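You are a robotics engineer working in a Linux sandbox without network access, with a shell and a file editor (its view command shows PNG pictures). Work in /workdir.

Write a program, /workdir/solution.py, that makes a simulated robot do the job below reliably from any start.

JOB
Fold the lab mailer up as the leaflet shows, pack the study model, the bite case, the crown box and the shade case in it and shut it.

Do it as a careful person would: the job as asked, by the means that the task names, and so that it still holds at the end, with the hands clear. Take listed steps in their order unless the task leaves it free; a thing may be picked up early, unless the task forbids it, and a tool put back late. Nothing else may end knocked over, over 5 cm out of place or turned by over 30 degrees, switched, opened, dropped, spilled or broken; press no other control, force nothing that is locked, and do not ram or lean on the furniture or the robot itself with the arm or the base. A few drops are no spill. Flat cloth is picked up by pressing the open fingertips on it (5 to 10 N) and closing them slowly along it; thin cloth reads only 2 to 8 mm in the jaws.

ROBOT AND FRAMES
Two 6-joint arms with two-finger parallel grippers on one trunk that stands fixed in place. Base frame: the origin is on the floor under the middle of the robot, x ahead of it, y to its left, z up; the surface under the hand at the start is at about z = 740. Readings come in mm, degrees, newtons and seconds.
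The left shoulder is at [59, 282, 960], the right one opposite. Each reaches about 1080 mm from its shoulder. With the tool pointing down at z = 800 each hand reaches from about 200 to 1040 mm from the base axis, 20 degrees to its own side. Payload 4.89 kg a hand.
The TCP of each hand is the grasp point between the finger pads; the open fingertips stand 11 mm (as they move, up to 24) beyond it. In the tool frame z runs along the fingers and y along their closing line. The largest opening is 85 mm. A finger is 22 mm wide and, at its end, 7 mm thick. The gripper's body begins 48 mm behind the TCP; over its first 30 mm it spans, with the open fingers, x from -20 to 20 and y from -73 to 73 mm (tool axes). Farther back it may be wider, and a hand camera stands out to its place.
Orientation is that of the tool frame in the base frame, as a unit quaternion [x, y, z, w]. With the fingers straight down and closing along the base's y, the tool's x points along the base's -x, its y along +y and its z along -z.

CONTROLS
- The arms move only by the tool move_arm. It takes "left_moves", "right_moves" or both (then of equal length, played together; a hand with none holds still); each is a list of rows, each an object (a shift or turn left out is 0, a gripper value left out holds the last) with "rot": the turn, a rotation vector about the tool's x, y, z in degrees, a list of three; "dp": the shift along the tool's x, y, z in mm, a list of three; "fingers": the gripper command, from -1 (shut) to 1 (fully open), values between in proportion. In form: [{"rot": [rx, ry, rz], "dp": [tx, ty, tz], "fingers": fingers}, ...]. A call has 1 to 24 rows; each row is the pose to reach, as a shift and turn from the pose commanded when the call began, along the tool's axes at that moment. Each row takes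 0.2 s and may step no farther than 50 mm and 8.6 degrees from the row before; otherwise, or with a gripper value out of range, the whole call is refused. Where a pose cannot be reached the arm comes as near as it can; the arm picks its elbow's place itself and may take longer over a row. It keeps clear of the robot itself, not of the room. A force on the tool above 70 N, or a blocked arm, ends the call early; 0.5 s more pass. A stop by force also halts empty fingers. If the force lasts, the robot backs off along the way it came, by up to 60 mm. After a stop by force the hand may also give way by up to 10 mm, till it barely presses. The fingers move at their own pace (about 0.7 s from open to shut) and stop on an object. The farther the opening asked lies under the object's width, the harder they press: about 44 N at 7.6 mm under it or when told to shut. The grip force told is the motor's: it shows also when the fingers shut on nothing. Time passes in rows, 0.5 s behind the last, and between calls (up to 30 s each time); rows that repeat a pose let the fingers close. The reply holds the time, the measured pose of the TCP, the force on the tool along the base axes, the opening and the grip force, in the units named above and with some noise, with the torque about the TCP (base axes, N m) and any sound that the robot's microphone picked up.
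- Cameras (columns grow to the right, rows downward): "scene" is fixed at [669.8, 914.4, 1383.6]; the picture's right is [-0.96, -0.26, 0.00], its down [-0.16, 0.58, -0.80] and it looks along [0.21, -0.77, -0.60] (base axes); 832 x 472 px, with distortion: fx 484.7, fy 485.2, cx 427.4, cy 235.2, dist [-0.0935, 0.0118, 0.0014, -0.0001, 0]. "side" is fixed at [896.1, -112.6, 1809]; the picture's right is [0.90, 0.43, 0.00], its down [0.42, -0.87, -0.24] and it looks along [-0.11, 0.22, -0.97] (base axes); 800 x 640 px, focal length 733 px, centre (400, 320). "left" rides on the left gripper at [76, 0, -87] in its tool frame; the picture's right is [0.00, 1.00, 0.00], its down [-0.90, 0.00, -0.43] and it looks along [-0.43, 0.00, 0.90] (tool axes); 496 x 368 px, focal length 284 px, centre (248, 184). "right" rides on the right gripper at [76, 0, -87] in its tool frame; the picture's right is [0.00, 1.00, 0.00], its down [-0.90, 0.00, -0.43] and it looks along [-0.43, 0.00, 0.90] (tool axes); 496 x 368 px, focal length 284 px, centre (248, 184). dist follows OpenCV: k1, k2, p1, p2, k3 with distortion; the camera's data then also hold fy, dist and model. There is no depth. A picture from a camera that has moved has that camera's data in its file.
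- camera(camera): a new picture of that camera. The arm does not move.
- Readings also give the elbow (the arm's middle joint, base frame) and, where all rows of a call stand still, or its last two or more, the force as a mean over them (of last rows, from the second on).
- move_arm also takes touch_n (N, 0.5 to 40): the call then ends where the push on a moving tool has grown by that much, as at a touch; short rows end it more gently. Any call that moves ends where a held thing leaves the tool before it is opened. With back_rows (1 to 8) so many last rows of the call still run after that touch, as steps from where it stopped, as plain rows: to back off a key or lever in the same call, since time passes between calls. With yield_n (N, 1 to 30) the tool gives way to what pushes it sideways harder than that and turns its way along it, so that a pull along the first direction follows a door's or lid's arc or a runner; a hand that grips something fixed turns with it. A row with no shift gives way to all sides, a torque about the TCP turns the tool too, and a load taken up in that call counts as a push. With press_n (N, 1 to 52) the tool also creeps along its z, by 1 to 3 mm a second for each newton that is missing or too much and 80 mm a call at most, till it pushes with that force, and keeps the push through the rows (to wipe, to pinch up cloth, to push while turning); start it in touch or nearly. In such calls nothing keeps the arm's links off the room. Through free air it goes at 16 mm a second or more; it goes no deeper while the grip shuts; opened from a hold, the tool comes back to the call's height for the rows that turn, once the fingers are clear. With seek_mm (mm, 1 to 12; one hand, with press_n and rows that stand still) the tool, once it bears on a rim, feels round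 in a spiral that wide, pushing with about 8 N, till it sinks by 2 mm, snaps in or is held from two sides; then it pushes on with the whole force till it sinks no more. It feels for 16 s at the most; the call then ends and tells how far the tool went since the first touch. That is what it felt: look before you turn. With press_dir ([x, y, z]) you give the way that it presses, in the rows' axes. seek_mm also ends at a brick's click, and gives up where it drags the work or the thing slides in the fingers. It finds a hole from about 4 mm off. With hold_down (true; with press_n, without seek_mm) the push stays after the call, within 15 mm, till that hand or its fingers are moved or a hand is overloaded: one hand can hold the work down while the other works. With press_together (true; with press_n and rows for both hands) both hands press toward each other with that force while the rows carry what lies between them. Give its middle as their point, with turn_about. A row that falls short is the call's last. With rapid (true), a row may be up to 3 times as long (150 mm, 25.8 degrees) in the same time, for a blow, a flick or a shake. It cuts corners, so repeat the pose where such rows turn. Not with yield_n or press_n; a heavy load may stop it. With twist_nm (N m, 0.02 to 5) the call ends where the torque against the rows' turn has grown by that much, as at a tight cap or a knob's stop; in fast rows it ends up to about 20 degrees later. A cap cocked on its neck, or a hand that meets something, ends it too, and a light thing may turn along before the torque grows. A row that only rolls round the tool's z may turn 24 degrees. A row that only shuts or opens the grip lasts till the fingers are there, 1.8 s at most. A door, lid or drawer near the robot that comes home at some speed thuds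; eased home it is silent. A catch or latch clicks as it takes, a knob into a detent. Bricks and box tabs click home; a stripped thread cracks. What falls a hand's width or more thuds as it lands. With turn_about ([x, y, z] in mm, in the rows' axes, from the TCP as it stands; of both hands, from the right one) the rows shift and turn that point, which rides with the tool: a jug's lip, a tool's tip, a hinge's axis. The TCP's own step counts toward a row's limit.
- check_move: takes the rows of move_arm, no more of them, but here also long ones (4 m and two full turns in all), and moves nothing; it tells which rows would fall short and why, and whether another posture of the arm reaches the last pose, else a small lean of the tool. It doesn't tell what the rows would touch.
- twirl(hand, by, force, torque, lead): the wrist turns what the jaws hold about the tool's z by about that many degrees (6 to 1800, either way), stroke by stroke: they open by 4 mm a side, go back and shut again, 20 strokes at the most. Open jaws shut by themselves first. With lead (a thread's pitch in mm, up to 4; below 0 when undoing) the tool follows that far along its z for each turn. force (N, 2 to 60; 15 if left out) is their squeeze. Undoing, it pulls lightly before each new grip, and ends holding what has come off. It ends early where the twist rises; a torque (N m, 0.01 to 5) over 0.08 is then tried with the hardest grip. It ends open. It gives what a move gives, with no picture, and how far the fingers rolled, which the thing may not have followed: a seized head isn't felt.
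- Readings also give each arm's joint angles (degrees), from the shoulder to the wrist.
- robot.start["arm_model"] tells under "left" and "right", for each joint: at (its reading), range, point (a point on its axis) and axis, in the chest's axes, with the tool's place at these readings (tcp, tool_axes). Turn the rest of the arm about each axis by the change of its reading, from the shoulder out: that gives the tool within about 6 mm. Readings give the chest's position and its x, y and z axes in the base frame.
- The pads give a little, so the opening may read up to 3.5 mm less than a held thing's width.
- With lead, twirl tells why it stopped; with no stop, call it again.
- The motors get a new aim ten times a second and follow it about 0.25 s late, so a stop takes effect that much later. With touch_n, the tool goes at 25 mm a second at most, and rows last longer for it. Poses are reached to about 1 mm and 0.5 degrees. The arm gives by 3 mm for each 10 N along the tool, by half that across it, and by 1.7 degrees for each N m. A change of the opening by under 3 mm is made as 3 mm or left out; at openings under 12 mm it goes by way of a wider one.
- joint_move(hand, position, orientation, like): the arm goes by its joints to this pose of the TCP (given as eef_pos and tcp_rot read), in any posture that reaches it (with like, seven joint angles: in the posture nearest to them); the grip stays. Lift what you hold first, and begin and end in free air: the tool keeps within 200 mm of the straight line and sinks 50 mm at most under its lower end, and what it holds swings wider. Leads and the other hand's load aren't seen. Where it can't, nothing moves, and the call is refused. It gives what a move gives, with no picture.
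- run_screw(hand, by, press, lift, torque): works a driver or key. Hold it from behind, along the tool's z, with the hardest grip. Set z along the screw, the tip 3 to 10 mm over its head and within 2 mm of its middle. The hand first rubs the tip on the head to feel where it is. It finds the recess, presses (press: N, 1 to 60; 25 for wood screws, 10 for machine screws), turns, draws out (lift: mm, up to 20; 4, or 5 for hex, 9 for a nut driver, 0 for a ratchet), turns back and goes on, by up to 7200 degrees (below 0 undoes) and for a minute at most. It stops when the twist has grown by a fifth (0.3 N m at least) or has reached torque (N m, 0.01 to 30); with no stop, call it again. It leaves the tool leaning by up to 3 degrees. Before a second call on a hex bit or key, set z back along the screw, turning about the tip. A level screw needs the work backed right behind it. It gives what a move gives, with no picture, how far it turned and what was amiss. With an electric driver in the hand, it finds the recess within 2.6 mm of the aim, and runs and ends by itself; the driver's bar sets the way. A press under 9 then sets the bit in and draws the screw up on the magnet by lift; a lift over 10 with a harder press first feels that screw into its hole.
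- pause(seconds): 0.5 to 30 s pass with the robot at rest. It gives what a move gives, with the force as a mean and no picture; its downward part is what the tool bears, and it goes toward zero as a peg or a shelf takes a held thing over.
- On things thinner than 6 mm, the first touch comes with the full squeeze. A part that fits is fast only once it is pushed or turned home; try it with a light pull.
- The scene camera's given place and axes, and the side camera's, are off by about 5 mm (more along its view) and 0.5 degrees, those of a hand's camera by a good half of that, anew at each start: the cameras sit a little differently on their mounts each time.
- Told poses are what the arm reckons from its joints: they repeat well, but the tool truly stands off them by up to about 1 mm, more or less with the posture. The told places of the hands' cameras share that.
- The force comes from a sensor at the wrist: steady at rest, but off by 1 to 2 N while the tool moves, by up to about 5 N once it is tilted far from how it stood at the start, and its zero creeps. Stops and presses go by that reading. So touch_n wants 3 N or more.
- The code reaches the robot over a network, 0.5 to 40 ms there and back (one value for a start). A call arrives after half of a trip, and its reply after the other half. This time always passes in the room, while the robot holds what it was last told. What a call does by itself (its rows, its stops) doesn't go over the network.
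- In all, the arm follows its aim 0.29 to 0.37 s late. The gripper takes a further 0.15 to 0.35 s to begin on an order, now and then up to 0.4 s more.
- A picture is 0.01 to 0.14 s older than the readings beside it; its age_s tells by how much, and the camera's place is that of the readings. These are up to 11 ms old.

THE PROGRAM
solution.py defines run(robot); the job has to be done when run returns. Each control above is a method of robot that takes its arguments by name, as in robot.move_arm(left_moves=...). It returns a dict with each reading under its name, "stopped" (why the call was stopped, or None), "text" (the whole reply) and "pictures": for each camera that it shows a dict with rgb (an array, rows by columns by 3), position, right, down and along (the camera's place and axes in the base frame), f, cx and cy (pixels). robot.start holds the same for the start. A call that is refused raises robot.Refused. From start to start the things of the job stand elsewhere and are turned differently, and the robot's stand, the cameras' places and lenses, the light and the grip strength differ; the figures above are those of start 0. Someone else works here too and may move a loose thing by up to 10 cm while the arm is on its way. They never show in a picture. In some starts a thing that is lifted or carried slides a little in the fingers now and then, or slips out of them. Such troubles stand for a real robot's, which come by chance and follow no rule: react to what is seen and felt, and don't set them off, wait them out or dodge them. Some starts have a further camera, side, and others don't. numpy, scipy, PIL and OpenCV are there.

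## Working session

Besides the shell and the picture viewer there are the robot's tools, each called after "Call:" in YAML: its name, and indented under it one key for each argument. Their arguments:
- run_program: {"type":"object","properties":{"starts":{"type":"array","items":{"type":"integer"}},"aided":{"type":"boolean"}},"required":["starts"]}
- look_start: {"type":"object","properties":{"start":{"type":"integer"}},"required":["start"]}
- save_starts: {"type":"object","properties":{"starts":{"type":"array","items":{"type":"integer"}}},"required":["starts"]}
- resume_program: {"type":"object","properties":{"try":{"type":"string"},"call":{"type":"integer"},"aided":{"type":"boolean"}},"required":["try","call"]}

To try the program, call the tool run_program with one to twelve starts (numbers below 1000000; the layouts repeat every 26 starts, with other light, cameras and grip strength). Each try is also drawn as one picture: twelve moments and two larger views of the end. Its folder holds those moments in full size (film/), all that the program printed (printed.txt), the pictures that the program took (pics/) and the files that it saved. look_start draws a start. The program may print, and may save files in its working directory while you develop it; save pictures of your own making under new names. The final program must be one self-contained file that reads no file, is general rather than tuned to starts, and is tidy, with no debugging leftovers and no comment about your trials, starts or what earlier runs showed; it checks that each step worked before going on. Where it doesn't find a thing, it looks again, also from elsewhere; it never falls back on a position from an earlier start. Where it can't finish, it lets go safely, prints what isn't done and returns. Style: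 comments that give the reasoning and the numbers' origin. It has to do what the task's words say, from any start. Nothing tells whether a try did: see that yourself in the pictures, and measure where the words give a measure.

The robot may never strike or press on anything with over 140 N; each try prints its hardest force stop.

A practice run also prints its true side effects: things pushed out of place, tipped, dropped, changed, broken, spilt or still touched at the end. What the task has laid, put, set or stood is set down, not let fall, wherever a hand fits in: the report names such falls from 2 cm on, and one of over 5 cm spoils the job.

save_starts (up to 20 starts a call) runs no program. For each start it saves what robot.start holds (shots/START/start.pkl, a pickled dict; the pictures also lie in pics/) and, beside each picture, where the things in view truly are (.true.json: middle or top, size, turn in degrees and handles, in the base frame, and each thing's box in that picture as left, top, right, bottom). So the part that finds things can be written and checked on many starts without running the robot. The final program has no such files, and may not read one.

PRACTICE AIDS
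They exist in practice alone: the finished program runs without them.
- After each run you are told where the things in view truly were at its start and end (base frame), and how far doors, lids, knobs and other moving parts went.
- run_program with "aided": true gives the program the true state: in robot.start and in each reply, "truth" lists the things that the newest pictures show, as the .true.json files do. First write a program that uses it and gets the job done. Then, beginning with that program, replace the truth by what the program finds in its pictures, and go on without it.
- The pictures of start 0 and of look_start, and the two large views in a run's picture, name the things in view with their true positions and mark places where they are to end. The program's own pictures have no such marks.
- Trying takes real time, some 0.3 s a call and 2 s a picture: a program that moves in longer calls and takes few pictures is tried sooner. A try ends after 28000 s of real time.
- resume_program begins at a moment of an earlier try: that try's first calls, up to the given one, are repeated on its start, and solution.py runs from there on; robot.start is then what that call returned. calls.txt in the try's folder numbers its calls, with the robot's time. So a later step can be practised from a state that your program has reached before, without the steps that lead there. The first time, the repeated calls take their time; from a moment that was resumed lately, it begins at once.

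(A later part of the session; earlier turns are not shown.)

Call:
run_program:
  starts: [145,146,147,148,149,150,151,152,153,154,155,156]

```text
start 145: the program ran to its end; ended at 769 s after 382 calls; force stops 0; side effects: none; picture: runs/054_start145/film.png
truly, at the start (base frame, mm): lab mailer middle [860.0, 131.0, 741.0], turned 45.0 degrees; study model middle [946.0, -236.0, 759.0], turned 122.0 degrees; lab mailer inside top [858.0, 134.0, 743.0], turned 45.0 degrees; bite case middle [902.0, -162.0, 758.0], turned 122.0 degrees; crown box middle [880.0, -279.0, 756.0], turned 122.0 degrees; shade case middle [837.0, -202.0, 755.0], turned 122.0 degrees; lab mailer left lid wing middle [660.0, 176.0, 741.0], turned to 0.0 degrees (shut 90.0, open 0.0); lab mailer left back ear middle [715.0, 107.0, 741.0], turned to 0.0 degrees (shut 90.0, open 0.0); lab mailer tuck flap middle [680.0, 311.0, 741.0], turned to -0.0 degrees (shut 90.0, open 0.0); lab mailer lid middle [738.0, 253.0, 741.0], turned to -0.0 degrees (shut 90.0, open 0.0); lab mailer left inner wall middle [722.0, -8.0, 741.0], turned to 0.0 degrees (shut 90.0, open 0.0); lab mailer left wall top middle [745.0, 16.0, 741.0], turned to 0.0 degrees (shut 90.0, open 0.0); lab mailer left outer wall middle [769.0, 40.0, 741.0], turned to -0.0 degrees (shut 90.0, open 0.0); lab mailer back wall middle [799.0, 193.0, 741.0], turned to -0.0 degrees (shut 90.0, open 0.0); yellow job tray middle [896.0, -217.0, 745.0], turned 122.0 degrees; lab mailer right lid wing middle [815.0, 331.0, 741.0], turned to 0.0 degrees (shut 90.0, open 0.0)
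truly, at the end (base frame, mm): lab mailer middle [713.0, 174.0, 741.0], turned -89.0 degrees; study model middle [734.0, 210.0, 756.0], turned 91.0 degrees; lab mailer inside top [717.0, 174.0, 743.0], turned -89.0 degrees; bite case middle [740.0, 137.0, 755.0], turned 92.0 degrees; crown box middle [695.0, 136.0, 753.0], turned 90.0 degrees; shade case middle [687.0, 205.0, 752.0], turned 91.0 degrees; lab mailer left wall top middle [712.0, 270.0, 803.0], turned to 84.2 degrees (shut 90.0, open 0.0); lab mailer right wall top middle [715.0, 79.0, 803.0], turned to 84.0 degrees (shut 90.0, open 0.0); lab mailer left front ear middle [680.0, 269.0, 771.0], turned to 89.5 degrees (shut 90.0, open 0.0); lab mailer right front ear middle [683.0, 79.0, 771.0], turned to 89.5 degrees (shut 90.0, open 0.0); lab mailer left outer wall middle [712.0, 273.0, 772.0], turned to 89.6 degrees (shut 90.0, open 0.0); lab mailer right outer wall middle [715.0, 76.0, 772.0], turned to 89.6 degrees (shut 90.0, open 0.0); lab mailer left inner wall middle [712.0, 266.0, 773.0], turned to 95.1 degrees (shut 90.0, open 0.0); lab mailer left lid wing middle [712.0, 257.0, 778.0], turned to 102.5 degrees (shut 90.0, open 0.0); lab mailer right inner wall middle [715.0, 83.0, 773.0], turned to 95.3 degrees (shut 90.0, open 0.0); lab mailer right lid wing middle [716.0, 93.0, 778.0], turned to 103.3 degrees (shut 90.0, open 0.0)
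truly, parts that move: lab mailer left lid wing turns from 90 (shut) to 0 (open) degrees: 0 at the start, 0 to 172 on the way, 102.5 at the end; lab mailer left back ear turns from 90 (shut) to 0 (open) degrees: 0 at the start, -14.3 to 162.2 on the way, 89.5 at the end; lab mailer tuck flap turns from 90 (shut) to 0 (open) degrees: -0 at the start, -0.4 to 115.4 on the way, 88.4 at the end; lab mailer lid turns from 90 (shut) to 0 (open) degrees: -0 at the start, -6 to 91.2 on the way, 91.2 at the end; lab mailer left inner wall turns from 90 (shut) to 0 (open) degrees: 0 at the start, 0 to 108.3 on the way, 95.1 at the end; lab mailer left wall top turns from 90 (shut) to 0 (open) degrees: 0 at the start, -0.1 to 91.4 on the way, 84.2 at the end; lab mailer left outer wall turns from 90 (shut) to 0 (open) degrees: -0 at the start, -0.5 to 91.1 on the way, 89.6 at the end; lab mailer back wall turns from 90 (shut) to 0 (open) degrees: -0 at the start, -0.2 to 141.7 on the way, 91.2 at the end
The mailer is folded, packed and shut.

start 146: the program ran to its end; ended at 774 s after 389 calls; force stops 0; side effects: none; picture: runs/054_start146/film.png
truly, at the start (base frame, mm): lab mailer middle [738.0, 270.0, 741.0], turned -144.0 degrees; study model middle [760.0, -88.0, 759.0], turned -172.0 degrees; lab mailer inside top [740.0, 267.0, 743.0], turned -144.0 degrees; bite case middle [675.0, -100.0, 758.0], turned -172.0 degrees; crown box middle [773.0, -166.0, 756.0], turned -172.0 degrees; shade case middle [685.0, -175.0, 755.0], turned -172.0 degrees; yellow job tray middle [723.0, -127.0, 745.0], turned -172.0 degrees; lab mailer front wall middle [687.0, 340.0, 741.0], turned to 0.0 degrees (shut 90.0, open 0.0); lab mailer right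 front ear middle [591.0, 268.0, 741.0], turned to -0.0 degrees (shut 90.0, open 0.0); lab mailer right outer wall middle [634.0, 193.0, 741.0], turned to -0.0 degrees (shut 90.0, open 0.0); lab mailer left front ear middle [784.0, 410.0, 741.0], turned to -0.0 degrees (shut 90.0, open 0.0); lab mailer right wall top middle [607.0, 173.0, 741.0], turned to 0.0 degrees (shut 90.0, open 0.0); lab mailer left outer wall middle [842.0, 346.0, 741.0], turned to -0.0 degrees (shut 90.0, open 0.0); lab mailer back wall middle [790.0, 200.0, 741.0], turned to -0.0 degrees (shut 90.0, open 0.0); lab mailer right inner wall middle [580.0, 154.0, 741.0], turned to 0.0 degrees (shut 90.0, open 0.0); lab mailer right back ear middle [692.0, 130.0, 741.0], turned to 0.0 degrees (shut 90.0, open 0.0)
truly, at the end (base frame, mm): lab mailer middle [668.0, 174.0, 741.0], turned -90.0 degrees; study model middle [689.0, 209.0, 756.0], turned 92.0 degrees; lab mailer inside top [672.0, 174.0, 743.0], turned -90.0 degrees; bite case middle [693.0, 136.0, 755.0], turned 90.0 degrees; crown box middle [646.0, 136.0, 753.0], turned 180.0 degrees; shade case middle [643.0, 205.0, 752.0], turned 90.0 degrees; lab mailer left wall top middle [668.0, 269.0, 803.0], turned to 85.9 degrees (shut 90.0, open 0.0); lab mailer right wall top middle [668.0, 78.0, 803.0], turned to 85.0 degrees (shut 90.0, open 0.0); lab mailer left front ear middle [636.0, 269.0, 771.0], turned to 89.5 degrees (shut 90.0, open 0.0); lab mailer right front ear middle [636.0, 79.0, 771.0], turned to 89.5 degrees (shut 90.0, open 0.0); lab mailer left outer wall middle [668.0, 272.0, 772.0], turned to 89.6 degrees (shut 90.0, open 0.0); lab mailer right outer wall middle [668.0, 75.0, 772.0], turned to 89.6 degrees (shut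 90.0, open 0.0); lab mailer left inner wall middle [668.0, 265.0, 773.0], turned to 93.4 degrees (shut 90.0, open 0.0); lab mailer right inner wall middle [668.0, 82.0, 773.0], turned to 94.3 degrees (shut 90.0, open 0.0); lab mailer left lid wing middle [669.0, 257.0, 778.0], turned to 99.4 degrees (shut 90.0, open 0.0); lab mailer right lid wing middle [668.0, 92.0, 778.0], turned to 103.3 degrees (shut 90.0, open 0.0)
truly, parts that move: lab mailer front wall turns from 90 (shut) to 0 (open) degrees: 0 at the start, -1.2 to 140 on the way, 89.2 at the end; lab mailer right front ear turns from 90 (shut) to 0 (open) degrees: -0 at the start, -10.7 to 158.9 on the way, 89.5 at the end; lab mailer right outer wall turns from 90 (shut) to 0 (open) degrees: -0 at the start, -0 to 90.4 on the way, 89.6 at the end; lab mailer left front ear turns from 90 (shut) to 0 (open) degrees: -0 at the start, -10.7 to 161.8 on the way, 89.5 at the end; lab mailer right wall top turns from 90 (shut) to 0 (open) degrees: 0 at the start, 0 to 99.3 on the way, 85 at the end; lab mailer left outer wall turns from 90 (shut) to 0 (open) degrees: -0 at the start, -0 to 91.1 on the way, 89.6 at the end; lab mailer back wall turns from 90 (shut) to 0 (open) degrees: -0 at the start, -0.3 to 141.4 on the way, 91.2 at the end; lab mailer right inner wall turns from 90 (shut) to 0 (open) degrees: 0 at the start, 0 to 109.5 on the way, 94.3 at the end
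Looking again: the arm stopped in row 6 (right hand): the held thing left the tool; the commanded pose is now the measured one.
The mailer is folded, packed and shut.

start 147: the program ran to its end; ended at 729 s after 382 calls; force stops 0; side effects: none; picture: runs/054_start147/film.png
truly, at the start (base frame, mm): lab mailer middle [754.0, 88.0, 741.0], turned -76.0 degrees; study model middle [766.0, -345.0, 759.0], turned -2.0 degrees; lab mailer inside top [758.0, 89.0, 743.0], turned -76.0 degrees; bite case middle [852.0, -349.0, 758.0], turned -2.0 degrees; crown box middle [766.0, -266.0, 756.0], turned -2.0 degrees; shade case middle [854.0, -273.0, 755.0], turned -2.0 degrees; lab mailer front wall middle [670.0, 67.0, 741.0], turned to 0.0 degrees (shut 90.0, open 0.0); lab mailer left front ear middle [642.0, 183.0, 741.0], turned to -0.0 degrees (shut 90.0, open 0.0); lab mailer right front ear middle [701.0, -49.0, 741.0], turned to -0.0 degrees (shut 90.0, open 0.0); lab mailer left outer wall middle [722.0, 213.0, 741.0], turned to -0.0 degrees (shut 90.0, open 0.0); lab mailer left wall top middle [714.0, 246.0, 741.0], turned to 0.0 degrees (shut 90.0, open 0.0); lab mailer right outer wall middle [787.0, -37.0, 741.0], turned to -0.0 degrees (shut 90.0, open 0.0); lab mailer left inner wall middle [706.0, 278.0, 741.0], turned to 0.0 degrees (shut 90.0, open 0.0); lab mailer back wall middle [839.0, 110.0, 741.0], turned to -0.0 degrees (shut 90.0, open 0.0); lab mailer right wall top middle [795.0, -70.0, 741.0], turned to 0.0 degrees (shut 90.0, open 0.0); lab mailer left back ear middle [808.0, 226.0, 741.0], turned to 0.0 degrees (shut 90.0, open 0.0)
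truly, at the end (base frame, mm): lab mailer middle [665.0, 175.0, 741.0], turned -90.0 degrees; study model middle [681.0, 212.0, 756.0], turned -90.0 degrees; lab mailer inside top [669.0, 175.0, 743.0], turned -90.0 degrees; bite case middle [689.0, 138.0, 755.0], turned -90.0 degrees; crown box middle [642.0, 137.0, 753.0], turned 1.0 degrees; shade case middle [633.0, 206.0, 752.0], turned -89.0 degrees; lab mailer right wall top middle [665.0, 80.0, 802.0], turned to 92.0 degrees (shut 90.0, open 0.0); lab mailer left wall top middle [664.0, 270.0, 802.0], turned to 91.2 degrees (shut 90.0, open 0.0); lab mailer right front ear middle [634.0, 80.0, 771.0], turned to 89.6 degrees (shut 90.0, open 0.0); lab mailer left front ear middle [632.0, 270.0, 771.0], turned to 89.5 degrees (shut 90.0, open 0.0); lab mailer right outer wall middle [665.0, 77.0, 772.0], turned to 89.6 degrees (shut 90.0, open 0.0); lab mailer left outer wall middle [664.0, 274.0, 772.0], turned to 89.6 degrees (shut 90.0, open 0.0); lab mailer right inner wall middle [665.0, 84.0, 772.0], turned to 87.3 degrees (shut 90.0, open 0.0); lab mailer right lid wing middle [666.0, 93.0, 778.0], turned to 103.3 degrees (shut 90.0, open 0.0); lab mailer left lid wing middle [665.0, 259.0, 778.0], turned to 98.5 degrees (shut 90.0, open 0.0); lab mailer left inner wall middle [664.0, 267.0, 772.0], turned to 88.1 degrees (shut 90.0, open 0.0)
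truly, parts that move: lab mailer front wall turns from 90 (shut) to 0 (open) degrees: 0 at the start, -1.2 to 139.3 on the way, 89.3 at the end; lab mailer left front ear turns from 90 (shut) to 0 (open) degrees: -0 at the start, -9.2 to 158.5 on the way, 89.5 at the end; lab mailer right front ear turns from 90 (shut) to 0 (open) degrees: -0 at the start, -10.4 to 162.5 on the way, 89.6 at the end; lab mailer left outer wall turns from 90 (shut) to 0 (open) degrees: -0 at the start, -0 to 91 on the way, 89.6 at the end; lab mailer left wall top turns from 90 (shut) to 0 (open) degrees: 0 at the start, 0 to 92.5 on the way, 91.2 at the end; lab mailer right outer wall turns from 90 (shut) to 0 (open) degrees: -0 at the start, -0 to 90.5 on the way, 89.6 at the end; lab mailer left inner wall turns from 90 (shut) to 0 (open) degrees: 0 at the start, 0 to 110 on the way, 88.1 at the end; lab mailer back wall turns from 90 (shut) to 0 (open) degrees: -0 at the start, -0.2 to 141.6 on the way, 91.1 at the end
The mailer is folded, packed and shut.

start 148: the program ran to its end; ended at 797 s after 410 calls; force stops 0; side effects: none; picture: runs/054_start148/film.png
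truly, at the start (base frame, mm): lab mailer middle [761.0, 223.0, 741.0], turned -64.0 degrees; study model middle [729.0, -111.0, 759.0], turned -14.0 degrees; lab mailer inside top [764.0, 225.0, 743.0], turned -64.0 degrees; bite case middle [812.0, -133.0, 758.0], turned -14.0 degrees; crown box middle [746.0, -34.0, 756.0], turned -14.0 degrees; shade case middle [830.0, -59.0, 755.0], turned -14.0 degrees; lab mailer left front ear middle [631.0, 293.0, 741.0], turned to -0.0 degrees (shut 90.0, open 0.0); lab mailer front wall middle [683.0, 185.0, 741.0], turned to 0.0 degrees (shut 90.0, open 0.0); lab mailer left outer wall middle [704.0, 339.0, 741.0], turned to -0.0 degrees (shut 90.0, open 0.0); lab mailer left wall top middle [689.0, 370.0, 741.0], turned to 0.0 degrees (shut 90.0, open 0.0); lab mailer left inner wall middle [675.0, 399.0, 741.0], turned to 0.0 degrees (shut 90.0, open 0.0); lab mailer right front ear middle [737.0, 78.0, 741.0], turned to -0.0 degrees (shut 90.0, open 0.0); lab mailer left back ear middle [785.0, 369.0, 741.0], turned to 0.0 degrees (shut 90.0, open 0.0); yellow job tray middle [777.0, -89.0, 745.0], turned -14.0 degrees
truly, at the end (base frame, mm): lab mailer middle [669.0, 173.0, 741.0], turned -90.0 degrees; study model middle [687.0, 212.0, 756.0], turned -91.0 degrees; lab mailer inside top [673.0, 173.0, 743.0], turned -90.0 degrees; bite case middle [694.0, 135.0, 755.0], turned -90.0 degrees; crown box middle [647.0, 135.0, 753.0], turned 0.0 degrees; shade case middle [636.0, 207.0, 752.0], turned -89.0 degrees; lab mailer right wall top middle [670.0, 78.0, 803.0], turned to 88.0 degrees (shut 90.0, open 0.0); lab mailer left wall top middle [668.0, 268.0, 803.0], turned to 88.7 degrees (shut 90.0, open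 0.0); lab mailer right front ear middle [638.0, 78.0, 771.0], turned to 89.5 degrees (shut 90.0, open 0.0); lab mailer left front ear middle [636.0, 268.0, 771.0], turned to 89.5 degrees (shut 90.0, open 0.0); lab mailer right outer wall middle [670.0, 75.0, 772.0], turned to 89.5 degrees (shut 90.0, open 0.0); lab mailer left outer wall middle [668.0, 272.0, 772.0], turned to 89.5 degrees (shut 90.0, open 0.0); lab mailer right inner wall middle [669.0, 82.0, 773.0], turned to 91.3 degrees (shut 90.0, open 0.0); lab mailer left lid wing middle [669.0, 256.0, 779.0], turned to 100.2 degrees (shut 90.0, open 0.0); lab mailer left inner wall middle [668.0, 265.0, 773.0], turned to 90.7 degrees (shut 90.0, open 0.0); lab mailer right lid wing middle [670.0, 91.0, 779.0], turned to 103.3 degrees (shut 90.0, open 0.0)
truly, parts that move: lab mailer left front ear turns from 90 (shut) to 0 (open) degrees: -0 at the start, -11.4 to 160 on the way, 89.5 at the end; lab mailer front wall turns from 90 (shut) to 0 (open) degrees: 0 at the start, -1.3 to 140.4 on the way, 89.2 at the end; lab mailer left outer wall turns from 90 (shut) to 0 (open) degrees: -0 at the start, -0 to 91 on the way, 89.5 at the end; lab mailer left wall top turns from 90 (shut) to 0 (open) degrees: 0 at the start, 0 to 93.9 on the way, 88.7 at the end; lab mailer left inner wall turns from 90 (shut) to 0 (open) degrees: 0 at the start, 0 to 109.5 on the way, 90.7 at the end; lab mailer right front ear turns from 90 (shut) to 0 (open) degrees: -0 at the start, -11.4 to 159.2 on the way, 89.5 at the end; lab mailer left back ear turns from 90 (shut) to 0 (open) degrees: 0 at the start, -13.8 to 163.1 on the way, 89.5 at the end; lab mailer right inner wall turns from 90 (shut) to 0 (open) degrees: 0 at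 the start, 0 to 109.7 on the way, 91.3 at the end
Looking again: the study model may have been moved.
The mailer is folded, packed and shut.

start 149: the program ran to its end; ended at 811 s after 407 calls; force stops 0; side effects: none; picture: runs/054_start149/film.png
truly, at the start (base frame, mm): lab mailer middle [810.0, 95.0, 741.0], turned 17.0 degrees; study model middle [788.0, -230.0, 759.0], turned 145.0 degrees; lab mailer inside top [809.0, 99.0, 743.0], turned 17.0 degrees; bite case middle [718.0, -180.0, 758.0], turned 145.0 degrees; crown box middle [744.0, -296.0, 756.0], turned 145.0 degrees; shade case middle [674.0, -242.0, 755.0], turned 145.0 degrees; lab mailer left lid wing middle [654.0, 228.0, 741.0], turned to 0.0 degrees (shut 90.0, open 0.0); lab mailer left back ear middle [670.0, 141.0, 741.0], turned to 0.0 degrees (shut 90.0, open 0.0); lab mailer left inner wall middle [623.0, 37.0, 741.0], turned to 0.0 degrees (shut 90.0, open 0.0); lab mailer left wall top middle [655.0, 47.0, 741.0], turned to 0.0 degrees (shut 90.0, open 0.0); lab mailer left outer wall middle [687.0, 57.0, 741.0], turned to -0.0 degrees (shut 90.0, open 0.0); lab mailer lid middle [758.0, 260.0, 741.0], turned to -0.0 degrees (shut 90.0, open 0.0); lab mailer back wall middle [784.0, 179.0, 741.0], turned to -0.0 degrees (shut 90.0, open 0.0); lab mailer tuck flap middle [734.0, 338.0, 741.0], turned to -0.0 degrees (shut 90.0, open 0.0); lab mailer left front ear middle [721.0, -22.0, 741.0], turned to -0.0 degrees (shut 90.0, open 0.0); yellow job tray middle [734.0, -233.0, 745.0], turned 145.0 degrees
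truly, at the end (base frame, mm): lab mailer middle [664.0, 175.0, 741.0], turned -90.0 degrees; study model middle [686.0, 210.0, 756.0], turned 91.0 degrees; lab mailer inside top [668.0, 175.0, 743.0], turned -90.0 degrees; bite case middle [688.0, 137.0, 755.0], turned 91.0 degrees; crown box middle [644.0, 136.0, 753.0], turned 90.0 degrees; shade case middle [638.0, 205.0, 752.0], turned 90.0 degrees; lab mailer left wall top middle [664.0, 270.0, 802.0], turned to 91.0 degrees (shut 90.0, open 0.0); lab mailer right wall top middle [665.0, 79.0, 802.0], turned to 92.0 degrees (shut 90.0, open 0.0); lab mailer left front ear middle [632.0, 270.0, 771.0], turned to 89.5 degrees (shut 90.0, open 0.0); lab mailer right front ear middle [633.0, 79.0, 771.0], turned to 89.6 degrees (shut 90.0, open 0.0); lab mailer left outer wall middle [664.0, 273.0, 772.0], turned to 89.6 degrees (shut 90.0, open 0.0); lab mailer right outer wall middle [665.0, 76.0, 772.0], turned to 89.6 degrees (shut 90.0, open 0.0); lab mailer left inner wall middle [664.0, 266.0, 772.0], turned to 88.3 degrees (shut 90.0, open 0.0); lab mailer left lid wing middle [665.0, 258.0, 778.0], turned to 99.2 degrees (shut 90.0, open 0.0); lab mailer right inner wall middle [665.0, 83.0, 772.0], turned to 87.3 degrees (shut 90.0, open 0.0); lab mailer right lid wing middle [665.0, 93.0, 778.0], turned to 103.2 degrees (shut 90.0, open 0.0)
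truly, parts that move: lab mailer left lid wing turns from 90 (shut) to 0 (open) degrees: 0 at the start, 0 to 172 on the way, 99.2 at the end; lab mailer left back ear turns from 90 (shut) to 0 (open) degrees: 0 at the start, -14.9 to 161.5 on the way, 89.5 at the end; lab mailer left inner wall turns from 90 (shut) to 0 (open) degrees: 0 at the start, 0 to 109.9 on the way, 88.3 at the end; lab mailer left wall top turns from 90 (shut) to 0 (open) degrees: 0 at the start, 0 to 95.4 on the way, 91 at the end; lab mailer left outer wall turns from 90 (shut) to 0 (open) degrees: -0 at the start, -0.2 to 90.9 on the way, 89.6 at the end; lab mailer lid turns from 90 (shut) to 0 (open) degrees: -0 at the start, -6.6 to 91.3 on the way, 91.3 at the end; lab mailer back wall turns from 90 (shut) to 0 (open) degrees: -0 at the start, -0.2 to 142 on the way, 91 at the end; lab mailer tuck flap turns from 90 (shut) to 0 (open) degrees: -0 at the start, -0 to 115.5 on the way, 88.2 at the end
The mailer is folded, packed and shut.

start 150: the program ran to its end; ended at 704 s after 368 calls; force stops 0; side effects: none; picture: runs/054_start150/film.png
truly, at the start (base frame, mm): lab mailer middle [733.0, 200.0, 741.0], turned -85.0 degrees; study model middle [750.0, -116.0, 759.0], turned -178.0 degrees; lab mailer inside top [737.0, 201.0, 743.0], turned -85.0 degrees; bite case middle [664.0, -118.0, 758.0], turned -178.0 degrees; crown box middle [754.0, -195.0, 756.0], turned -178.0 degrees; shade case middle [666.0, -194.0, 755.0], turned -178.0 degrees; lab mailer front wall middle [646.0, 193.0, 741.0], turned to 0.0 degrees (shut 90.0, open 0.0); lab mailer left front ear middle [637.0, 312.0, 741.0], turned to -0.0 degrees (shut 90.0, open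 0.0); lab mailer left outer wall middle [721.0, 329.0, 741.0], turned to -0.0 degrees (shut 90.0, open 0.0); lab mailer left wall top middle [718.0, 363.0, 741.0], turned to 0.0 degrees (shut 90.0, open 0.0); lab mailer back wall middle [819.0, 208.0, 741.0], turned to -0.0 degrees (shut 90.0, open 0.0); lab mailer right front ear middle [658.0, 73.0, 741.0], turned to -0.0 degrees (shut 90.0, open 0.0); lab mailer left back ear middle [807.0, 327.0, 741.0], turned to 0.0 degrees (shut 90.0, open 0.0); lab mailer left inner wall middle [715.0, 396.0, 741.0], turned to 0.0 degrees (shut 90.0, open 0.0); lab mailer right outer wall middle [744.0, 72.0, 741.0], turned to -0.0 degrees (shut 90.0, open 0.0); lab mailer right wall top middle [747.0, 38.0, 741.0], turned to 0.0 degrees (shut 90.0, open 0.0)
truly, at the end (base frame, mm): lab mailer middle [665.0, 174.0, 741.0], turned -89.0 degrees; study model middle [683.0, 210.0, 756.0], turned 93.0 degrees; lab mailer inside top [669.0, 174.0, 743.0], turned -89.0 degrees; bite case middle [689.0, 135.0, 755.0], turned 91.0 degrees; crown box middle [643.0, 136.0, 753.0], turned -180.0 degrees; shade case middle [637.0, 204.0, 752.0], turned 91.0 degrees; lab mailer left wall top middle [664.0, 269.0, 803.0], turned to 84.2 degrees (shut 90.0, open 0.0); lab mailer right wall top middle [666.0, 78.0, 803.0], turned to 87.1 degrees (shut 90.0, open 0.0); lab mailer left front ear middle [632.0, 268.0, 771.0], turned to 89.5 degrees (shut 90.0, open 0.0); lab mailer right front ear middle [634.0, 78.0, 771.0], turned to 89.5 degrees (shut 90.0, open 0.0); lab mailer left outer wall middle [664.0, 272.0, 772.0], turned to 89.6 degrees (shut 90.0, open 0.0); lab mailer right outer wall middle [666.0, 75.0, 772.0], turned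 to 89.6 degrees (shut 90.0, open 0.0); lab mailer left inner wall middle [664.0, 265.0, 773.0], turned to 95.1 degrees (shut 90.0, open 0.0); lab mailer left lid wing middle [665.0, 257.0, 778.0], turned to 98.7 degrees (shut 90.0, open 0.0); lab mailer right inner wall middle [666.0, 82.0, 773.0], turned to 92.2 degrees (shut 90.0, open 0.0); lab mailer right lid wing middle [667.0, 92.0, 778.0], turned to 103.3 degrees (shut 90.0, open 0.0)
truly, parts that move: lab mailer front wall turns from 90 (shut) to 0 (open) degrees: 0 at the start, -1.1 to 139.4 on the way, 89.2 at the end; lab mailer left front ear turns from 90 (shut) to 0 (open) degrees: -0 at the start, -9.4 to 161 on the way, 89.5 at the end; lab mailer left outer wall turns from 90 (shut) to 0 (open) degrees: -0 at the start, -0 to 91.4 on the way, 89.6 at the end; lab mailer left wall top turns from 90 (shut) to 0 (open) degrees: 0 at the start, 0 to 90.4 on the way, 84.2 at the end; lab mailer back wall turns from 90 (shut) to 0 (open) degrees: -0 at the start, -0.2 to 141.1 on the way, 91.1 at the end; lab mailer right front ear turns from 90 (shut) to 0 (open) degrees: -0 at the start, -9.4 to 160.3 on the way, 89.5 at the end; lab mailer left back ear turns from 90 (shut) to 0 (open) degrees: 0 at the start, -12.9 to 162.1 on the way, 89.5 at the end; lab mailer left inner wall turns from 90 (shut) to 0 (open) degrees: 0 at the start, 0 to 109.5 on the way, 95.1 at the end
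The mailer is folded, packed and shut.

start 151: the program ran to its end; ended at 775 s after 382 calls; force stops 0; side effects: none; picture: runs/054_start151/film.png
truly, at the start (base frame, mm): lab mailer middle [861.0, 190.0, 741.0], turned 54.0 degrees; study model middle [921.0, -205.0, 759.0], turned -157.0 degrees; lab mailer inside top [858.0, 192.0, 743.0], turned 54.0 degrees; bite case middle [841.0, -237.0, 758.0], turned -157.0 degrees; crown box middle [953.0, -277.0, 756.0], turned -157.0 degrees; shade case middle [871.0, -307.0, 755.0], turned -157.0 degrees; lab mailer left lid wing middle [657.0, 204.0, 741.0], turned to 0.0 degrees (shut 90.0, open 0.0); lab mailer tuck flap middle [656.0, 340.0, 741.0], turned to -0.0 degrees (shut 90.0, open 0.0); lab mailer lid middle [722.0, 292.0, 741.0], turned to -0.0 degrees (shut 90.0, open 0.0); lab mailer left back ear middle [721.0, 144.0, 741.0], turned to 0.0 degrees (shut 90.0, open 0.0); lab mailer back wall middle [791.0, 241.0, 741.0], turned to -0.0 degrees (shut 90.0, open 0.0); yellow job tray middle [895.0, -251.0, 745.0], turned -157.0 degrees; lab mailer left wall top middle [764.0, 58.0, 741.0], turned to 0.0 degrees (shut 90.0, open 0.0); lab mailer left outer wall middle [785.0, 86.0, 741.0], turned to -0.0 degrees (shut 90.0, open 0.0); lab mailer left inner wall middle [745.0, 32.0, 741.0], turned to 0.0 degrees (shut 90.0, open 0.0); lab mailer right lid wing middle [786.0, 380.0, 741.0], turned to 0.0 degrees (shut 90.0, open 0.0)
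truly, at the end (base frame, mm): lab mailer middle [717.0, 175.0, 741.0], turned -89.0 degrees; study model middle [738.0, 210.0, 756.0], turned -92.0 degrees; lab mailer inside top [721.0, 175.0, 743.0], turned -89.0 degrees; bite case middle [742.0, 137.0, 755.0], turned -90.0 degrees; crown box middle [699.0, 139.0, 753.0], turned 179.0 degrees; shade case middle [688.0, 206.0, 752.0], turned -90.0 degrees; lab mailer left wall top middle [716.0, 270.0, 803.0], turned to 85.8 degrees (shut 90.0, open 0.0); lab mailer right wall top middle [718.0, 80.0, 803.0], turned to 88.7 degrees (shut 90.0, open 0.0); lab mailer right front ear middle [686.0, 80.0, 771.0], turned to 89.5 degrees (shut 90.0, open 0.0); lab mailer left front ear middle [684.0, 270.0, 771.0], turned to 89.5 degrees (shut 90.0, open 0.0); lab mailer left outer wall middle [716.0, 274.0, 772.0], turned to 89.6 degrees (shut 90.0, open 0.0); lab mailer right outer wall middle [718.0, 77.0, 772.0], turned to 89.6 degrees (shut 90.0, open 0.0); lab mailer left inner wall middle [716.0, 267.0, 773.0], turned to 93.5 degrees (shut 90.0, open 0.0); lab mailer left lid wing middle [717.0, 258.0, 778.0], turned to 99.4 degrees (shut 90.0, open 0.0); lab mailer right inner wall middle [718.0, 84.0, 773.0], turned to 90.6 degrees (shut 90.0, open 0.0); lab mailer right lid wing middle [718.0, 93.0, 778.0], turned to 103.3 degrees (shut 90.0, open 0.0)
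truly, parts that move: lab mailer left lid wing turns from 90 (shut) to 0 (open) degrees: 0 at the start, 0 to 172 on the way, 99.4 at the end; lab mailer tuck flap turns from 90 (shut) to 0 (open) degrees: -0 at the start, -0 to 115.5 on the way, 88.4 at the end; lab mailer lid turns from 90 (shut) to 0 (open) degrees: -0 at the start, -6.3 to 91.2 on the way, 91.2 at the end; lab mailer left back ear turns from 90 (shut) to 0 (open) degrees: 0 at the start, -13.1 to 161.7 on the way, 89.5 at the end; lab mailer back wall turns from 90 (shut) to 0 (open) degrees: -0 at the start, -0.3 to 141.1 on the way, 91.2 at the end; lab mailer left wall top turns from 90 (shut) to 0 (open) degrees: 0 at the start, 0 to 93.8 on the way, 85.8 at the end; lab mailer left outer wall turns from 90 (shut) to 0 (open) degrees: -0 at the start, -0.3 to 91.1 on the way, 89.6 at the end; lab mailer left inner wall turns from 90 (shut) to 0 (open) degrees: 0 at the start, 0 to 109.8 on the way, 93.5 at the end
The mailer is folded, packed and shut.

start 152: the program ran to its end; ended at 731 s after 368 calls; force stops 0; side effects: none; picture: runs/054_start152/film.png
truly, at the start (base frame, mm): lab mailer middle [771.0, 107.0, 741.0], turned -69.0 degrees; study model middle [681.0, -218.0, 759.0], turned -86.0 degrees; lab mailer inside top [775.0, 108.0, 743.0], turned -69.0 degrees; bite case middle [685.0, -304.0, 758.0], turned -86.0 degrees; crown box middle [759.0, -211.0, 756.0], turned -86.0 degrees; shade case middle [761.0, -299.0, 755.0], turned -86.0 degrees; yellow job tray middle [716.0, -258.0, 745.0], turned -86.0 degrees; lab mailer left front ear middle [649.0, 188.0, 741.0], turned to -0.0 degrees (shut 90.0, open 0.0); lab mailer left outer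 wall middle [725.0, 227.0, 741.0], turned to -0.0 degrees (shut 90.0, open 0.0); lab mailer left wall top middle [713.0, 259.0, 741.0], turned to 0.0 degrees (shut 90.0, open 0.0); lab mailer left inner wall middle [701.0, 290.0, 741.0], turned to 0.0 degrees (shut 90.0, open 0.0); lab mailer front wall middle [690.0, 76.0, 741.0], turned to 0.0 degrees (shut 90.0, open 0.0); lab mailer left back ear middle [809.0, 249.0, 741.0], turned to 0.0 degrees (shut 90.0, open 0.0); lab mailer back wall middle [853.0, 138.0, 741.0], turned to -0.0 degrees (shut 90.0, open 0.0); lab mailer right front ear middle [734.0, -36.0, 741.0], turned to -0.0 degrees (shut 90.0, open 0.0); lab mailer left lid wing middle [894.0, 271.0, 741.0], turned to 0.0 degrees (shut 90.0, open 0.0)
truly, at the end (base frame, mm): lab mailer middle [664.0, 174.0, 741.0], turned -89.0 degrees; study model middle [687.0, 210.0, 756.0], turned -90.0 degrees; lab mailer inside top [668.0, 174.0, 743.0], turned -89.0 degrees; bite case middle [692.0, 137.0, 755.0], turned -89.0 degrees; crown box middle [642.0, 135.0, 753.0], turned -88.0 degrees; shade case middle [635.0, 205.0, 752.0], turned -89.0 degrees; lab mailer left wall top middle [663.0, 269.0, 802.0], turned to 91.5 degrees (shut 90.0, open 0.0); lab mailer right wall top middle [665.0, 79.0, 802.0], turned to 91.2 degrees (shut 90.0, open 0.0); lab mailer right front ear middle [633.0, 79.0, 771.0], turned to 89.5 degrees (shut 90.0, open 0.0); lab mailer left front ear middle [631.0, 269.0, 771.0], turned to 89.5 degrees (shut 90.0, open 0.0); lab mailer left outer wall middle [663.0, 273.0, 772.0], turned to 89.6 degrees (shut 90.0, open 0.0); lab mailer right outer wall middle [665.0, 75.0, 772.0], turned to 89.5 degrees (shut 90.0, open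 0.0); lab mailer left lid wing middle [664.0, 257.0, 779.0], turned to 100.6 degrees (shut 90.0, open 0.0); lab mailer right lid wing middle [665.0, 92.0, 779.0], turned to 103.3 degrees (shut 90.0, open 0.0); lab mailer right inner wall middle [665.0, 83.0, 772.0], turned to 88.1 degrees (shut 90.0, open 0.0); lab mailer left inner wall middle [663.0, 265.0, 772.0], turned to 87.8 degrees (shut 90.0, open 0.0)
truly, parts that move: lab mailer left front ear turns from 90 (shut) to 0 (open) degrees: -0 at the start, -8.6 to 159.8 on the way, 89.5 at the end; lab mailer left outer wall turns from 90 (shut) to 0 (open) degrees: -0 at the start, -0 to 91.1 on the way, 89.6 at the end; lab mailer left wall top turns from 90 (shut) to 0 (open) degrees: 0 at the start, 0 to 92.9 on the way, 91.5 at the end; lab mailer left inner wall turns from 90 (shut) to 0 (open) degrees: 0 at the start, 0 to 109.3 on the way, 87.8 at the end; lab mailer front wall turns from 90 (shut) to 0 (open) degrees: 0 at the start, -1 to 139 on the way, 89.2 at the end; lab mailer left back ear turns from 90 (shut) to 0 (open) degrees: 0 at the start, -14.8 to 163.2 on the way, 89.5 at the end; lab mailer back wall turns from 90 (shut) to 0 (open) degrees: -0 at the start, -0.2 to 142 on the way, 91.1 at the end; lab mailer right front ear turns from 90 (shut) to 0 (open) degrees: -0 at the start, -8.6 to 160.8 on the way, 89.5 at the end
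The mailer is folded, packed and shut.

start 153: the program ran to its end; ended at 773 s after 384 calls; force stops 0; side effects: none; picture: runs/054_start153/film.png
truly, at the start (base frame, mm): lab mailer middle [737.0, 18.0, 741.0], turned -109.0 degrees; study model middle [788.0, -324.0, 759.0], turned -22.0 degrees; lab mailer inside top [741.0, 16.0, 743.0], turned -109.0 degrees; bite case middle [868.0, -357.0, 758.0], turned -22.0 degrees; crown box middle [816.0, -250.0, 756.0], turned -22.0 degrees; shade case middle [896.0, -287.0, 755.0], turned -22.0 degrees; lab mailer front wall middle [655.0, 45.0, 741.0], turned to 0.0 degrees (shut 90.0, open 0.0); lab mailer right front ear middle [618.0, -69.0, 741.0], turned to -0.0 degrees (shut 90.0, open 0.0); lab mailer left front ear middle [695.0, 159.0, 741.0], turned to -0.0 degrees (shut 90.0, open 0.0); lab mailer right inner wall middle [675.0, -168.0, 741.0], turned to 0.0 degrees (shut 90.0, open 0.0); lab mailer right outer wall middle [696.0, -105.0, 741.0], turned to -0.0 degrees (shut 90.0, open 0.0); yellow job tray middle [840.0, -309.0, 745.0], turned -22.0 degrees; lab mailer right wall top middle [685.0, -137.0, 741.0], turned to 0.0 degrees (shut 90.0, open 0.0); lab mailer left outer wall middle [779.0, 140.0, 741.0], turned to -0.0 degrees (shut 90.0, open 0.0); lab mailer left wall top middle [790.0, 172.0, 741.0], turned to 0.0 degrees (shut 90.0, open 0.0); lab mailer back wall middle [820.0, -10.0, 741.0], turned to -0.0 degrees (shut 90.0, open 0.0)
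truly, at the end (base frame, mm): lab mailer middle [665.0, 175.0, 741.0], turned -90.0 degrees; study model middle [687.0, 211.0, 756.0], turned -90.0 degrees; lab mailer inside top [669.0, 175.0, 743.0], turned -90.0 degrees; bite case middle [692.0, 138.0, 755.0], turned -89.0 degrees; crown box middle [645.0, 137.0, 753.0], turned 0.0 degrees; shade case middle [638.0, 207.0, 752.0], turned -90.0 degrees; lab mailer left wall top middle [665.0, 271.0, 803.0], turned to 86.5 degrees (shut 90.0, open 0.0); lab mailer right wall top middle [666.0, 80.0, 803.0], turned to 90.0 degrees (shut 90.0, open 0.0); lab mailer left front ear middle [633.0, 270.0, 771.0], turned to 89.5 degrees (shut 90.0, open 0.0); lab mailer right front ear middle [634.0, 80.0, 771.0], turned to 89.5 degrees (shut 90.0, open 0.0); lab mailer left outer wall middle [665.0, 274.0, 772.0], turned to 89.6 degrees (shut 90.0, open 0.0); lab mailer right outer wall middle [666.0, 77.0, 772.0], turned to 89.5 degrees (shut 90.0, open 0.0); lab mailer left inner wall middle [665.0, 267.0, 773.0], turned to 92.8 degrees (shut 90.0, open 0.0); lab mailer left lid wing middle [666.0, 257.0, 778.0], turned to 102.4 degrees (shut 90.0, open 0.0); lab mailer right inner wall middle [666.0, 84.0, 773.0], turned to 89.3 degrees (shut 90.0, open 0.0); lab mailer right lid wing middle [666.0, 93.0, 778.0], turned to 103.3 degrees (shut 90.0, open 0.0)
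truly, parts that move: lab mailer front wall turns from 90 (shut) to 0 (open) degrees: 0 at the start, -1.1 to 140.6 on the way, 89.2 at the end; lab mailer right front ear turns from 90 (shut) to 0 (open) degrees: -0 at the start, -12 to 159 on the way, 89.5 at the end; lab mailer left front ear turns from 90 (shut) to 0 (open) degrees: -0 at the start, -12 to 159.7 on the way, 89.5 at the end; lab mailer right inner wall turns from 90 (shut) to 0 (open) degrees: 0 at the start, 0 to 107.6 on the way, 89.3 at the end; lab mailer right outer wall turns from 90 (shut) to 0 (open) degrees: -0 at the start, -0 to 90.4 on the way, 89.5 at the end; lab mailer right wall top turns from 90 (shut) to 0 (open) degrees: 0 at the start, 0 to 99.1 on the way, 90 at the end; lab mailer left outer wall turns from 90 (shut) to 0 (open) degrees: -0 at the start, -0 to 91.2 on the way, 89.6 at the end; lab mailer left wall top turns from 90 (shut) to 0 (open) degrees: 0 at the start, 0 to 92.5 on the way, 86.5 at the end
Looking again: the study model may have been moved.
The mailer is folded, packed and shut.

start 154: the program ran to its end; ended at 733 s after 369 calls; force stops 0; side effects: none; picture: runs/054_start154/film.png
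truly, at the start (base frame, mm): lab mailer middle [784.0, 154.0, 741.0], turned -134.0 degrees; study model middle [899.0, -144.0, 759.0], turned -165.0 degrees; lab mailer inside top [787.0, 151.0, 743.0], turned -134.0 degrees; bite case middle [816.0, -166.0, 758.0], turned -165.0 degrees; crown box middle [922.0, -220.0, 756.0], turned -165.0 degrees; shade case middle [836.0, -239.0, 755.0], turned -165.0 degrees; lab mailer right front ear middle [640.0, 127.0, 741.0], turned to -0.0 degrees (shut 90.0, open 0.0); lab mailer front wall middle [722.0, 214.0, 741.0], turned to 0.0 degrees (shut 90.0, open 0.0); lab mailer right outer wall middle [695.0, 61.0, 741.0], turned to -0.0 degrees (shut 90.0, open 0.0); lab mailer right wall top middle [672.0, 36.0, 741.0], turned to -0.0 degrees (shut 90.0, open 0.0); lab mailer right inner wall middle [649.0, 12.0, 741.0], turned to 0.0 degrees (shut 90.0, open 0.0); lab mailer left front ear middle [806.0, 300.0, 741.0], turned to -0.0 degrees (shut 90.0, open 0.0); lab mailer right back ear middle [763.0, 8.0, 741.0], turned to 0.0 degrees (shut 90.0, open 0.0); lab mailer back wall middle [847.0, 94.0, 741.0], turned to -0.0 degrees (shut 90.0, open 0.0); lab mailer left outer wall middle [874.0, 247.0, 741.0], turned to -0.0 degrees (shut 90.0, open 0.0); lab mailer left wall top middle [897.0, 272.0, 741.0], turned to 0.0 degrees (shut 90.0, open 0.0)
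truly, at the end (base frame, mm): lab mailer middle [714.0, 175.0, 741.0], turned -89.0 degrees; study model middle [734.0, 210.0, 756.0], turned 91.0 degrees; lab mailer inside top [718.0, 175.0, 743.0], turned -89.0 degrees; bite case middle [742.0, 136.0, 755.0], turned 90.0 degrees; crown box middle [691.0, 137.0, 753.0], turned 180.0 degrees; shade case middle [683.0, 205.0, 752.0], turned -90.0 degrees; lab mailer right wall top middle [715.0, 79.0, 803.0], turned to 84.3 degrees (shut 90.0, open 0.0); lab mailer left wall top middle [713.0, 270.0, 803.0], turned to 84.7 degrees (shut 90.0, open 0.0); lab mailer right front ear middle [683.0, 79.0, 771.0], turned to 89.5 degrees (shut 90.0, open 0.0); lab mailer left front ear middle [681.0, 269.0, 771.0], turned to 89.5 degrees (shut 90.0, open 0.0); lab mailer right outer wall middle [715.0, 76.0, 772.0], turned to 89.6 degrees (shut 90.0, open 0.0); lab mailer left outer wall middle [713.0, 273.0, 772.0], turned to 89.6 degrees (shut 90.0, open 0.0); lab mailer right inner wall middle [715.0, 83.0, 773.0], turned to 95.0 degrees (shut 90.0, open 0.0); lab mailer left inner wall middle [713.0, 266.0, 773.0], turned to 94.6 degrees (shut 90.0, open 0.0); lab mailer right lid wing middle [716.0, 93.0, 778.0], turned to 103.3 degrees (shut 90.0, open 0.0); lab mailer left lid wing middle [714.0, 258.0, 778.0], turned to 99.3 degrees (shut 90.0, open 0.0)
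truly, parts that move: lab mailer right front ear turns from 90 (shut) to 0 (open) degrees: -0 at the start, -10.2 to 160.5 on the way, 89.5 at the end; lab mailer front wall turns from 90 (shut) to 0 (open) degrees: 0 at the start, -1.1 to 139.8 on the way, 89.3 at the end; lab mailer right outer wall turns from 90 (shut) to 0 (open) degrees: -0 at the start, -0 to 90.4 on the way, 89.6 at the end; lab mailer right wall top turns from 90 (shut) to 0 (open) degrees: -0 at the start, -0 to 98.6 on the way, 84.3 at the end; lab mailer right inner wall turns from 90 (shut) to 0 (open) degrees: 0 at the start, 0 to 108 on the way, 95 at the end; lab mailer left front ear turns from 90 (shut) to 0 (open) degrees: -0 at the start, -10.2 to 160.2 on the way, 89.5 at the end; lab mailer right back ear turns from 90 (shut) to 0 (open) degrees: 0 at the start, -1 to 161.3 on the way, 89.5 at the end; lab mailer back wall turns from 90 (shut) to 0 (open) degrees: -0 at the start, -0.3 to 141.5 on the way, 91.1 at the end
The mailer is folded, packed and shut.

start 155: the program ran to its end; ended at 766 s after 381 calls; force stops 0; side effects: none; picture: runs/054_start155/film.png
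truly, at the start (base frame, mm): lab mailer middle [826.0, 247.0, 741.0], turned 7.0 degrees; study model middle [767.0, -121.0, 759.0], turned -75.0 degrees; lab mailer inside top [825.0, 251.0, 743.0], turned 7.0 degrees; bite case middle [788.0, -205.0, 758.0], turned -75.0 degrees; crown box middle [843.0, -99.0, 756.0], turned -75.0 degrees; shade case middle [861.0, -185.0, 755.0], turned -75.0 degrees; yellow job tray middle [810.0, -154.0, 745.0], turned -75.0 degrees; lab mailer left inner wall middle [631.0, 222.0, 741.0], turned to 0.0 degrees (shut 90.0, open 0.0); lab mailer left wall top middle [664.0, 226.0, 741.0], turned to 0.0 degrees (shut 90.0, open 0.0); lab mailer left outer wall middle [698.0, 230.0, 741.0], turned to -0.0 degrees (shut 90.0, open 0.0); locker six door middle [1056.0, -479.0, 1107.0], turned to 0.0 degrees (shut 0.0, open 88.0); lab mailer left front ear middle [718.0, 147.0, 741.0], turned to -0.0 degrees (shut 90.0, open 0.0); lab mailer left back ear middle [696.0, 316.0, 741.0], turned to 0.0 degrees (shut 90.0, open 0.0); lab mailer left lid wing middle [695.0, 404.0, 741.0], turned to 0.0 degrees (shut 90.0, open 0.0)
truly, at the end (base frame, mm): lab mailer middle [664.0, 175.0, 741.0], turned -90.0 degrees; study model middle [688.0, 211.0, 756.0], turned -92.0 degrees; lab mailer inside top [668.0, 175.0, 743.0], turned -90.0 degrees; bite case middle [690.0, 138.0, 755.0], turned -90.0 degrees; crown box middle [641.0, 136.0, 753.0], turned -90.0 degrees; shade case middle [634.0, 205.0, 752.0], turned -90.0 degrees; lab mailer right wall top middle [664.0, 80.0, 803.0], turned to 84.9 degrees (shut 90.0, open 0.0); lab mailer left wall top middle [663.0, 270.0, 803.0], turned to 87.0 degrees (shut 90.0, open 0.0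); lab mailer right front ear middle [632.0, 80.0, 771.0], turned to 89.5 degrees (shut 90.0, open 0.0); lab mailer left front ear middle [632.0, 270.0, 771.0], turned to 89.5 degrees (shut 90.0, open 0.0); lab mailer right outer wall middle [664.0, 77.0, 772.0], turned to 89.6 degrees (shut 90.0, open 0.0); lab mailer left outer wall middle [663.0, 274.0, 772.0], turned to 89.6 degrees (shut 90.0, open 0.0); lab mailer right inner wall middle [664.0, 84.0, 773.0], turned to 94.4 degrees (shut 90.0, open 0.0); lab mailer right lid wing middle [665.0, 93.0, 778.0], turned to 103.3 degrees (shut 90.0, open 0.0); lab mailer left inner wall middle [663.0, 267.0, 773.0], turned to 92.3 degrees (shut 90.0, open 0.0); lab mailer left lid wing middle [664.0, 257.0, 778.0], turned to 102.3 degrees (shut 90.0, open 0.0)
truly, parts that move: lab mailer left inner wall turns from 90 (shut) to 0 (open) degrees: 0 at the start, 0 to 109.4 on the way, 92.3 at the end; lab mailer left wall top turns from 90 (shut) to 0 (open) degrees: 0 at the start, 0 to 94.7 on the way, 87 at the end; lab mailer left outer wall turns from 90 (shut) to 0 (open) degrees: -0 at the start, -0 to 91 on the way, 89.6 at the end; locker six door turns from 0 (shut) to 88 (open) degrees: 0 at the start, 0 to 0 on the way, 0 at the end; lab mailer left front ear turns from 90 (shut) to 0 (open) degrees: -0 at the start, -11.4 to 160.7 on the way, 89.5 at the end; lab mailer left back ear turns from 90 (shut) to 0 (open) degrees: 0 at the start, -14 to 163.3 on the way, 89.5 at the end; lab mailer left lid wing turns from 90 (shut) to 0 (open) degrees: 0 at the start, 0 to 172 on the way, 102.3 at the end; lab mailer front wall turns from 90 (shut) to 0 (open) degrees: 0 at the start, -1.1 to 140.3 on the way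, 89.2 at the end
The mailer is folded, packed and shut.

start 156: the program ran to its end; ended at 748 s after 382 calls; force stops 0; side effects: none; picture: runs/054_start156/film.png
truly, at the start (base frame, mm): lab mailer middle [823.0, 262.0, 741.0], turned -5.0 degrees; study model middle [793.0, -140.0, 759.0], turned -17.0 degrees; lab mailer inside top [824.0, 266.0, 743.0], turned -5.0 degrees; bite case middle [875.0, -166.0, 758.0], turned -17.0 degrees; crown box middle [814.0, -64.0, 756.0], turned -17.0 degrees; shade case middle [897.0, -93.0, 755.0], turned -17.0 degrees; lab mailer left inner wall middle [628.0, 280.0, 741.0], turned to 0.0 degrees (shut 90.0, open 0.0); lab mailer left wall top middle [661.0, 277.0, 741.0], turned to 0.0 degrees (shut 90.0, open 0.0); lab mailer left outer wall middle [695.0, 274.0, 741.0], turned to -0.0 degrees (shut 90.0, open 0.0); lab mailer left back ear middle [712.0, 358.0, 741.0], turned to 0.0 degrees (shut 90.0, open 0.0); lab mailer left front ear middle [696.0, 188.0, 741.0], turned to -0.0 degrees (shut 90.0, open 0.0); lab mailer left lid wing middle [731.0, 444.0, 741.0], turned to 0.0 degrees (shut 90.0, open 0.0); lab mailer back wall middle [832.0, 348.0, 741.0], turned to -0.0 degrees (shut 90.0, open 0.0); lab mailer front wall middle [815.0, 175.0, 741.0], turned to 0.0 degrees (shut 90.0, open 0.0); lab mailer lid middle [840.0, 433.0, 741.0], turned to -0.0 degrees (shut 90.0, open 0.0); yellow job tray middle [843.0, -121.0, 745.0], turned -17.0 degrees
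truly, at the end (base frame, mm): lab mailer middle [666.0, 174.0, 741.0], turned -89.0 degrees; study model middle [687.0, 209.0, 756.0], turned -91.0 degrees; lab mailer inside top [670.0, 174.0, 743.0], turned -89.0 degrees; bite case middle [689.0, 136.0, 755.0], turned -89.0 degrees; crown box middle [645.0, 136.0, 753.0], turned 1.0 degrees; shade case middle [638.0, 206.0, 752.0], turned -90.0 degrees; lab mailer right wall top middle [667.0, 79.0, 803.0], turned to 84.6 degrees (shut 90.0, open 0.0); lab mailer left wall top middle [665.0, 269.0, 803.0], turned to 82.6 degrees (shut 90.0, open 0.0); lab mailer right front ear middle [635.0, 79.0, 771.0], turned to 89.5 degrees (shut 90.0, open 0.0); lab mailer left front ear middle [633.0, 269.0, 771.0], turned to 89.5 degrees (shut 90.0, open 0.0); lab mailer right outer wall middle [667.0, 76.0, 772.0], turned to 89.6 degrees (shut 90.0, open 0.0); lab mailer left outer wall middle [664.0, 273.0, 772.0], turned to 89.6 degrees (shut 90.0, open 0.0); lab mailer right inner wall middle [667.0, 83.0, 773.0], turned to 94.7 degrees (shut 90.0, open 0.0); lab mailer left inner wall middle [665.0, 266.0, 773.0], turned to 96.6 degrees (shut 90.0, open 0.0); lab mailer right lid wing middle [667.0, 92.0, 778.0], turned to 103.3 degrees (shut 90.0, open 0.0); lab mailer left lid wing middle [665.0, 258.0, 778.0], turned to 99.1 degrees (shut 90.0, open 0.0)
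truly, parts that move: lab mailer left inner wall turns from 90 (shut) to 0 (open) degrees: 0 at the start, 0 to 109.5 on the way, 96.6 at the end; lab mailer left wall top turns from 90 (shut) to 0 (open) degrees: 0 at the start, 0 to 92 on the way, 82.6 at the end; lab mailer left outer wall turns from 90 (shut) to 0 (open) degrees: -0 at the start, -0 to 91 on the way, 89.6 at the end; lab mailer left back ear turns from 90 (shut) to 0 (open) degrees: 0 at the start, -13.8 to 161.3 on the way, 89.5 at the end; lab mailer left front ear turns from 90 (shut) to 0 (open) degrees: -0 at the start, -11.6 to 161.4 on the way, 89.5 at the end; lab mailer left lid wing turns from 90 (shut) to 0 (open) degrees: 0 at the start, 0 to 172 on the way, 99.1 at the end; lab mailer back wall turns from 90 (shut) to 0 (open) degrees: -0 at the start, -0.3 to 141.5 on the way, 91.1 at the end; lab mailer front wall turns from 90 (shut) to 0 (open) degrees: 0 at the start, -1.2 to 140.4 on the way, 89.3 at the end
The mailer is folded, packed and shut.
```

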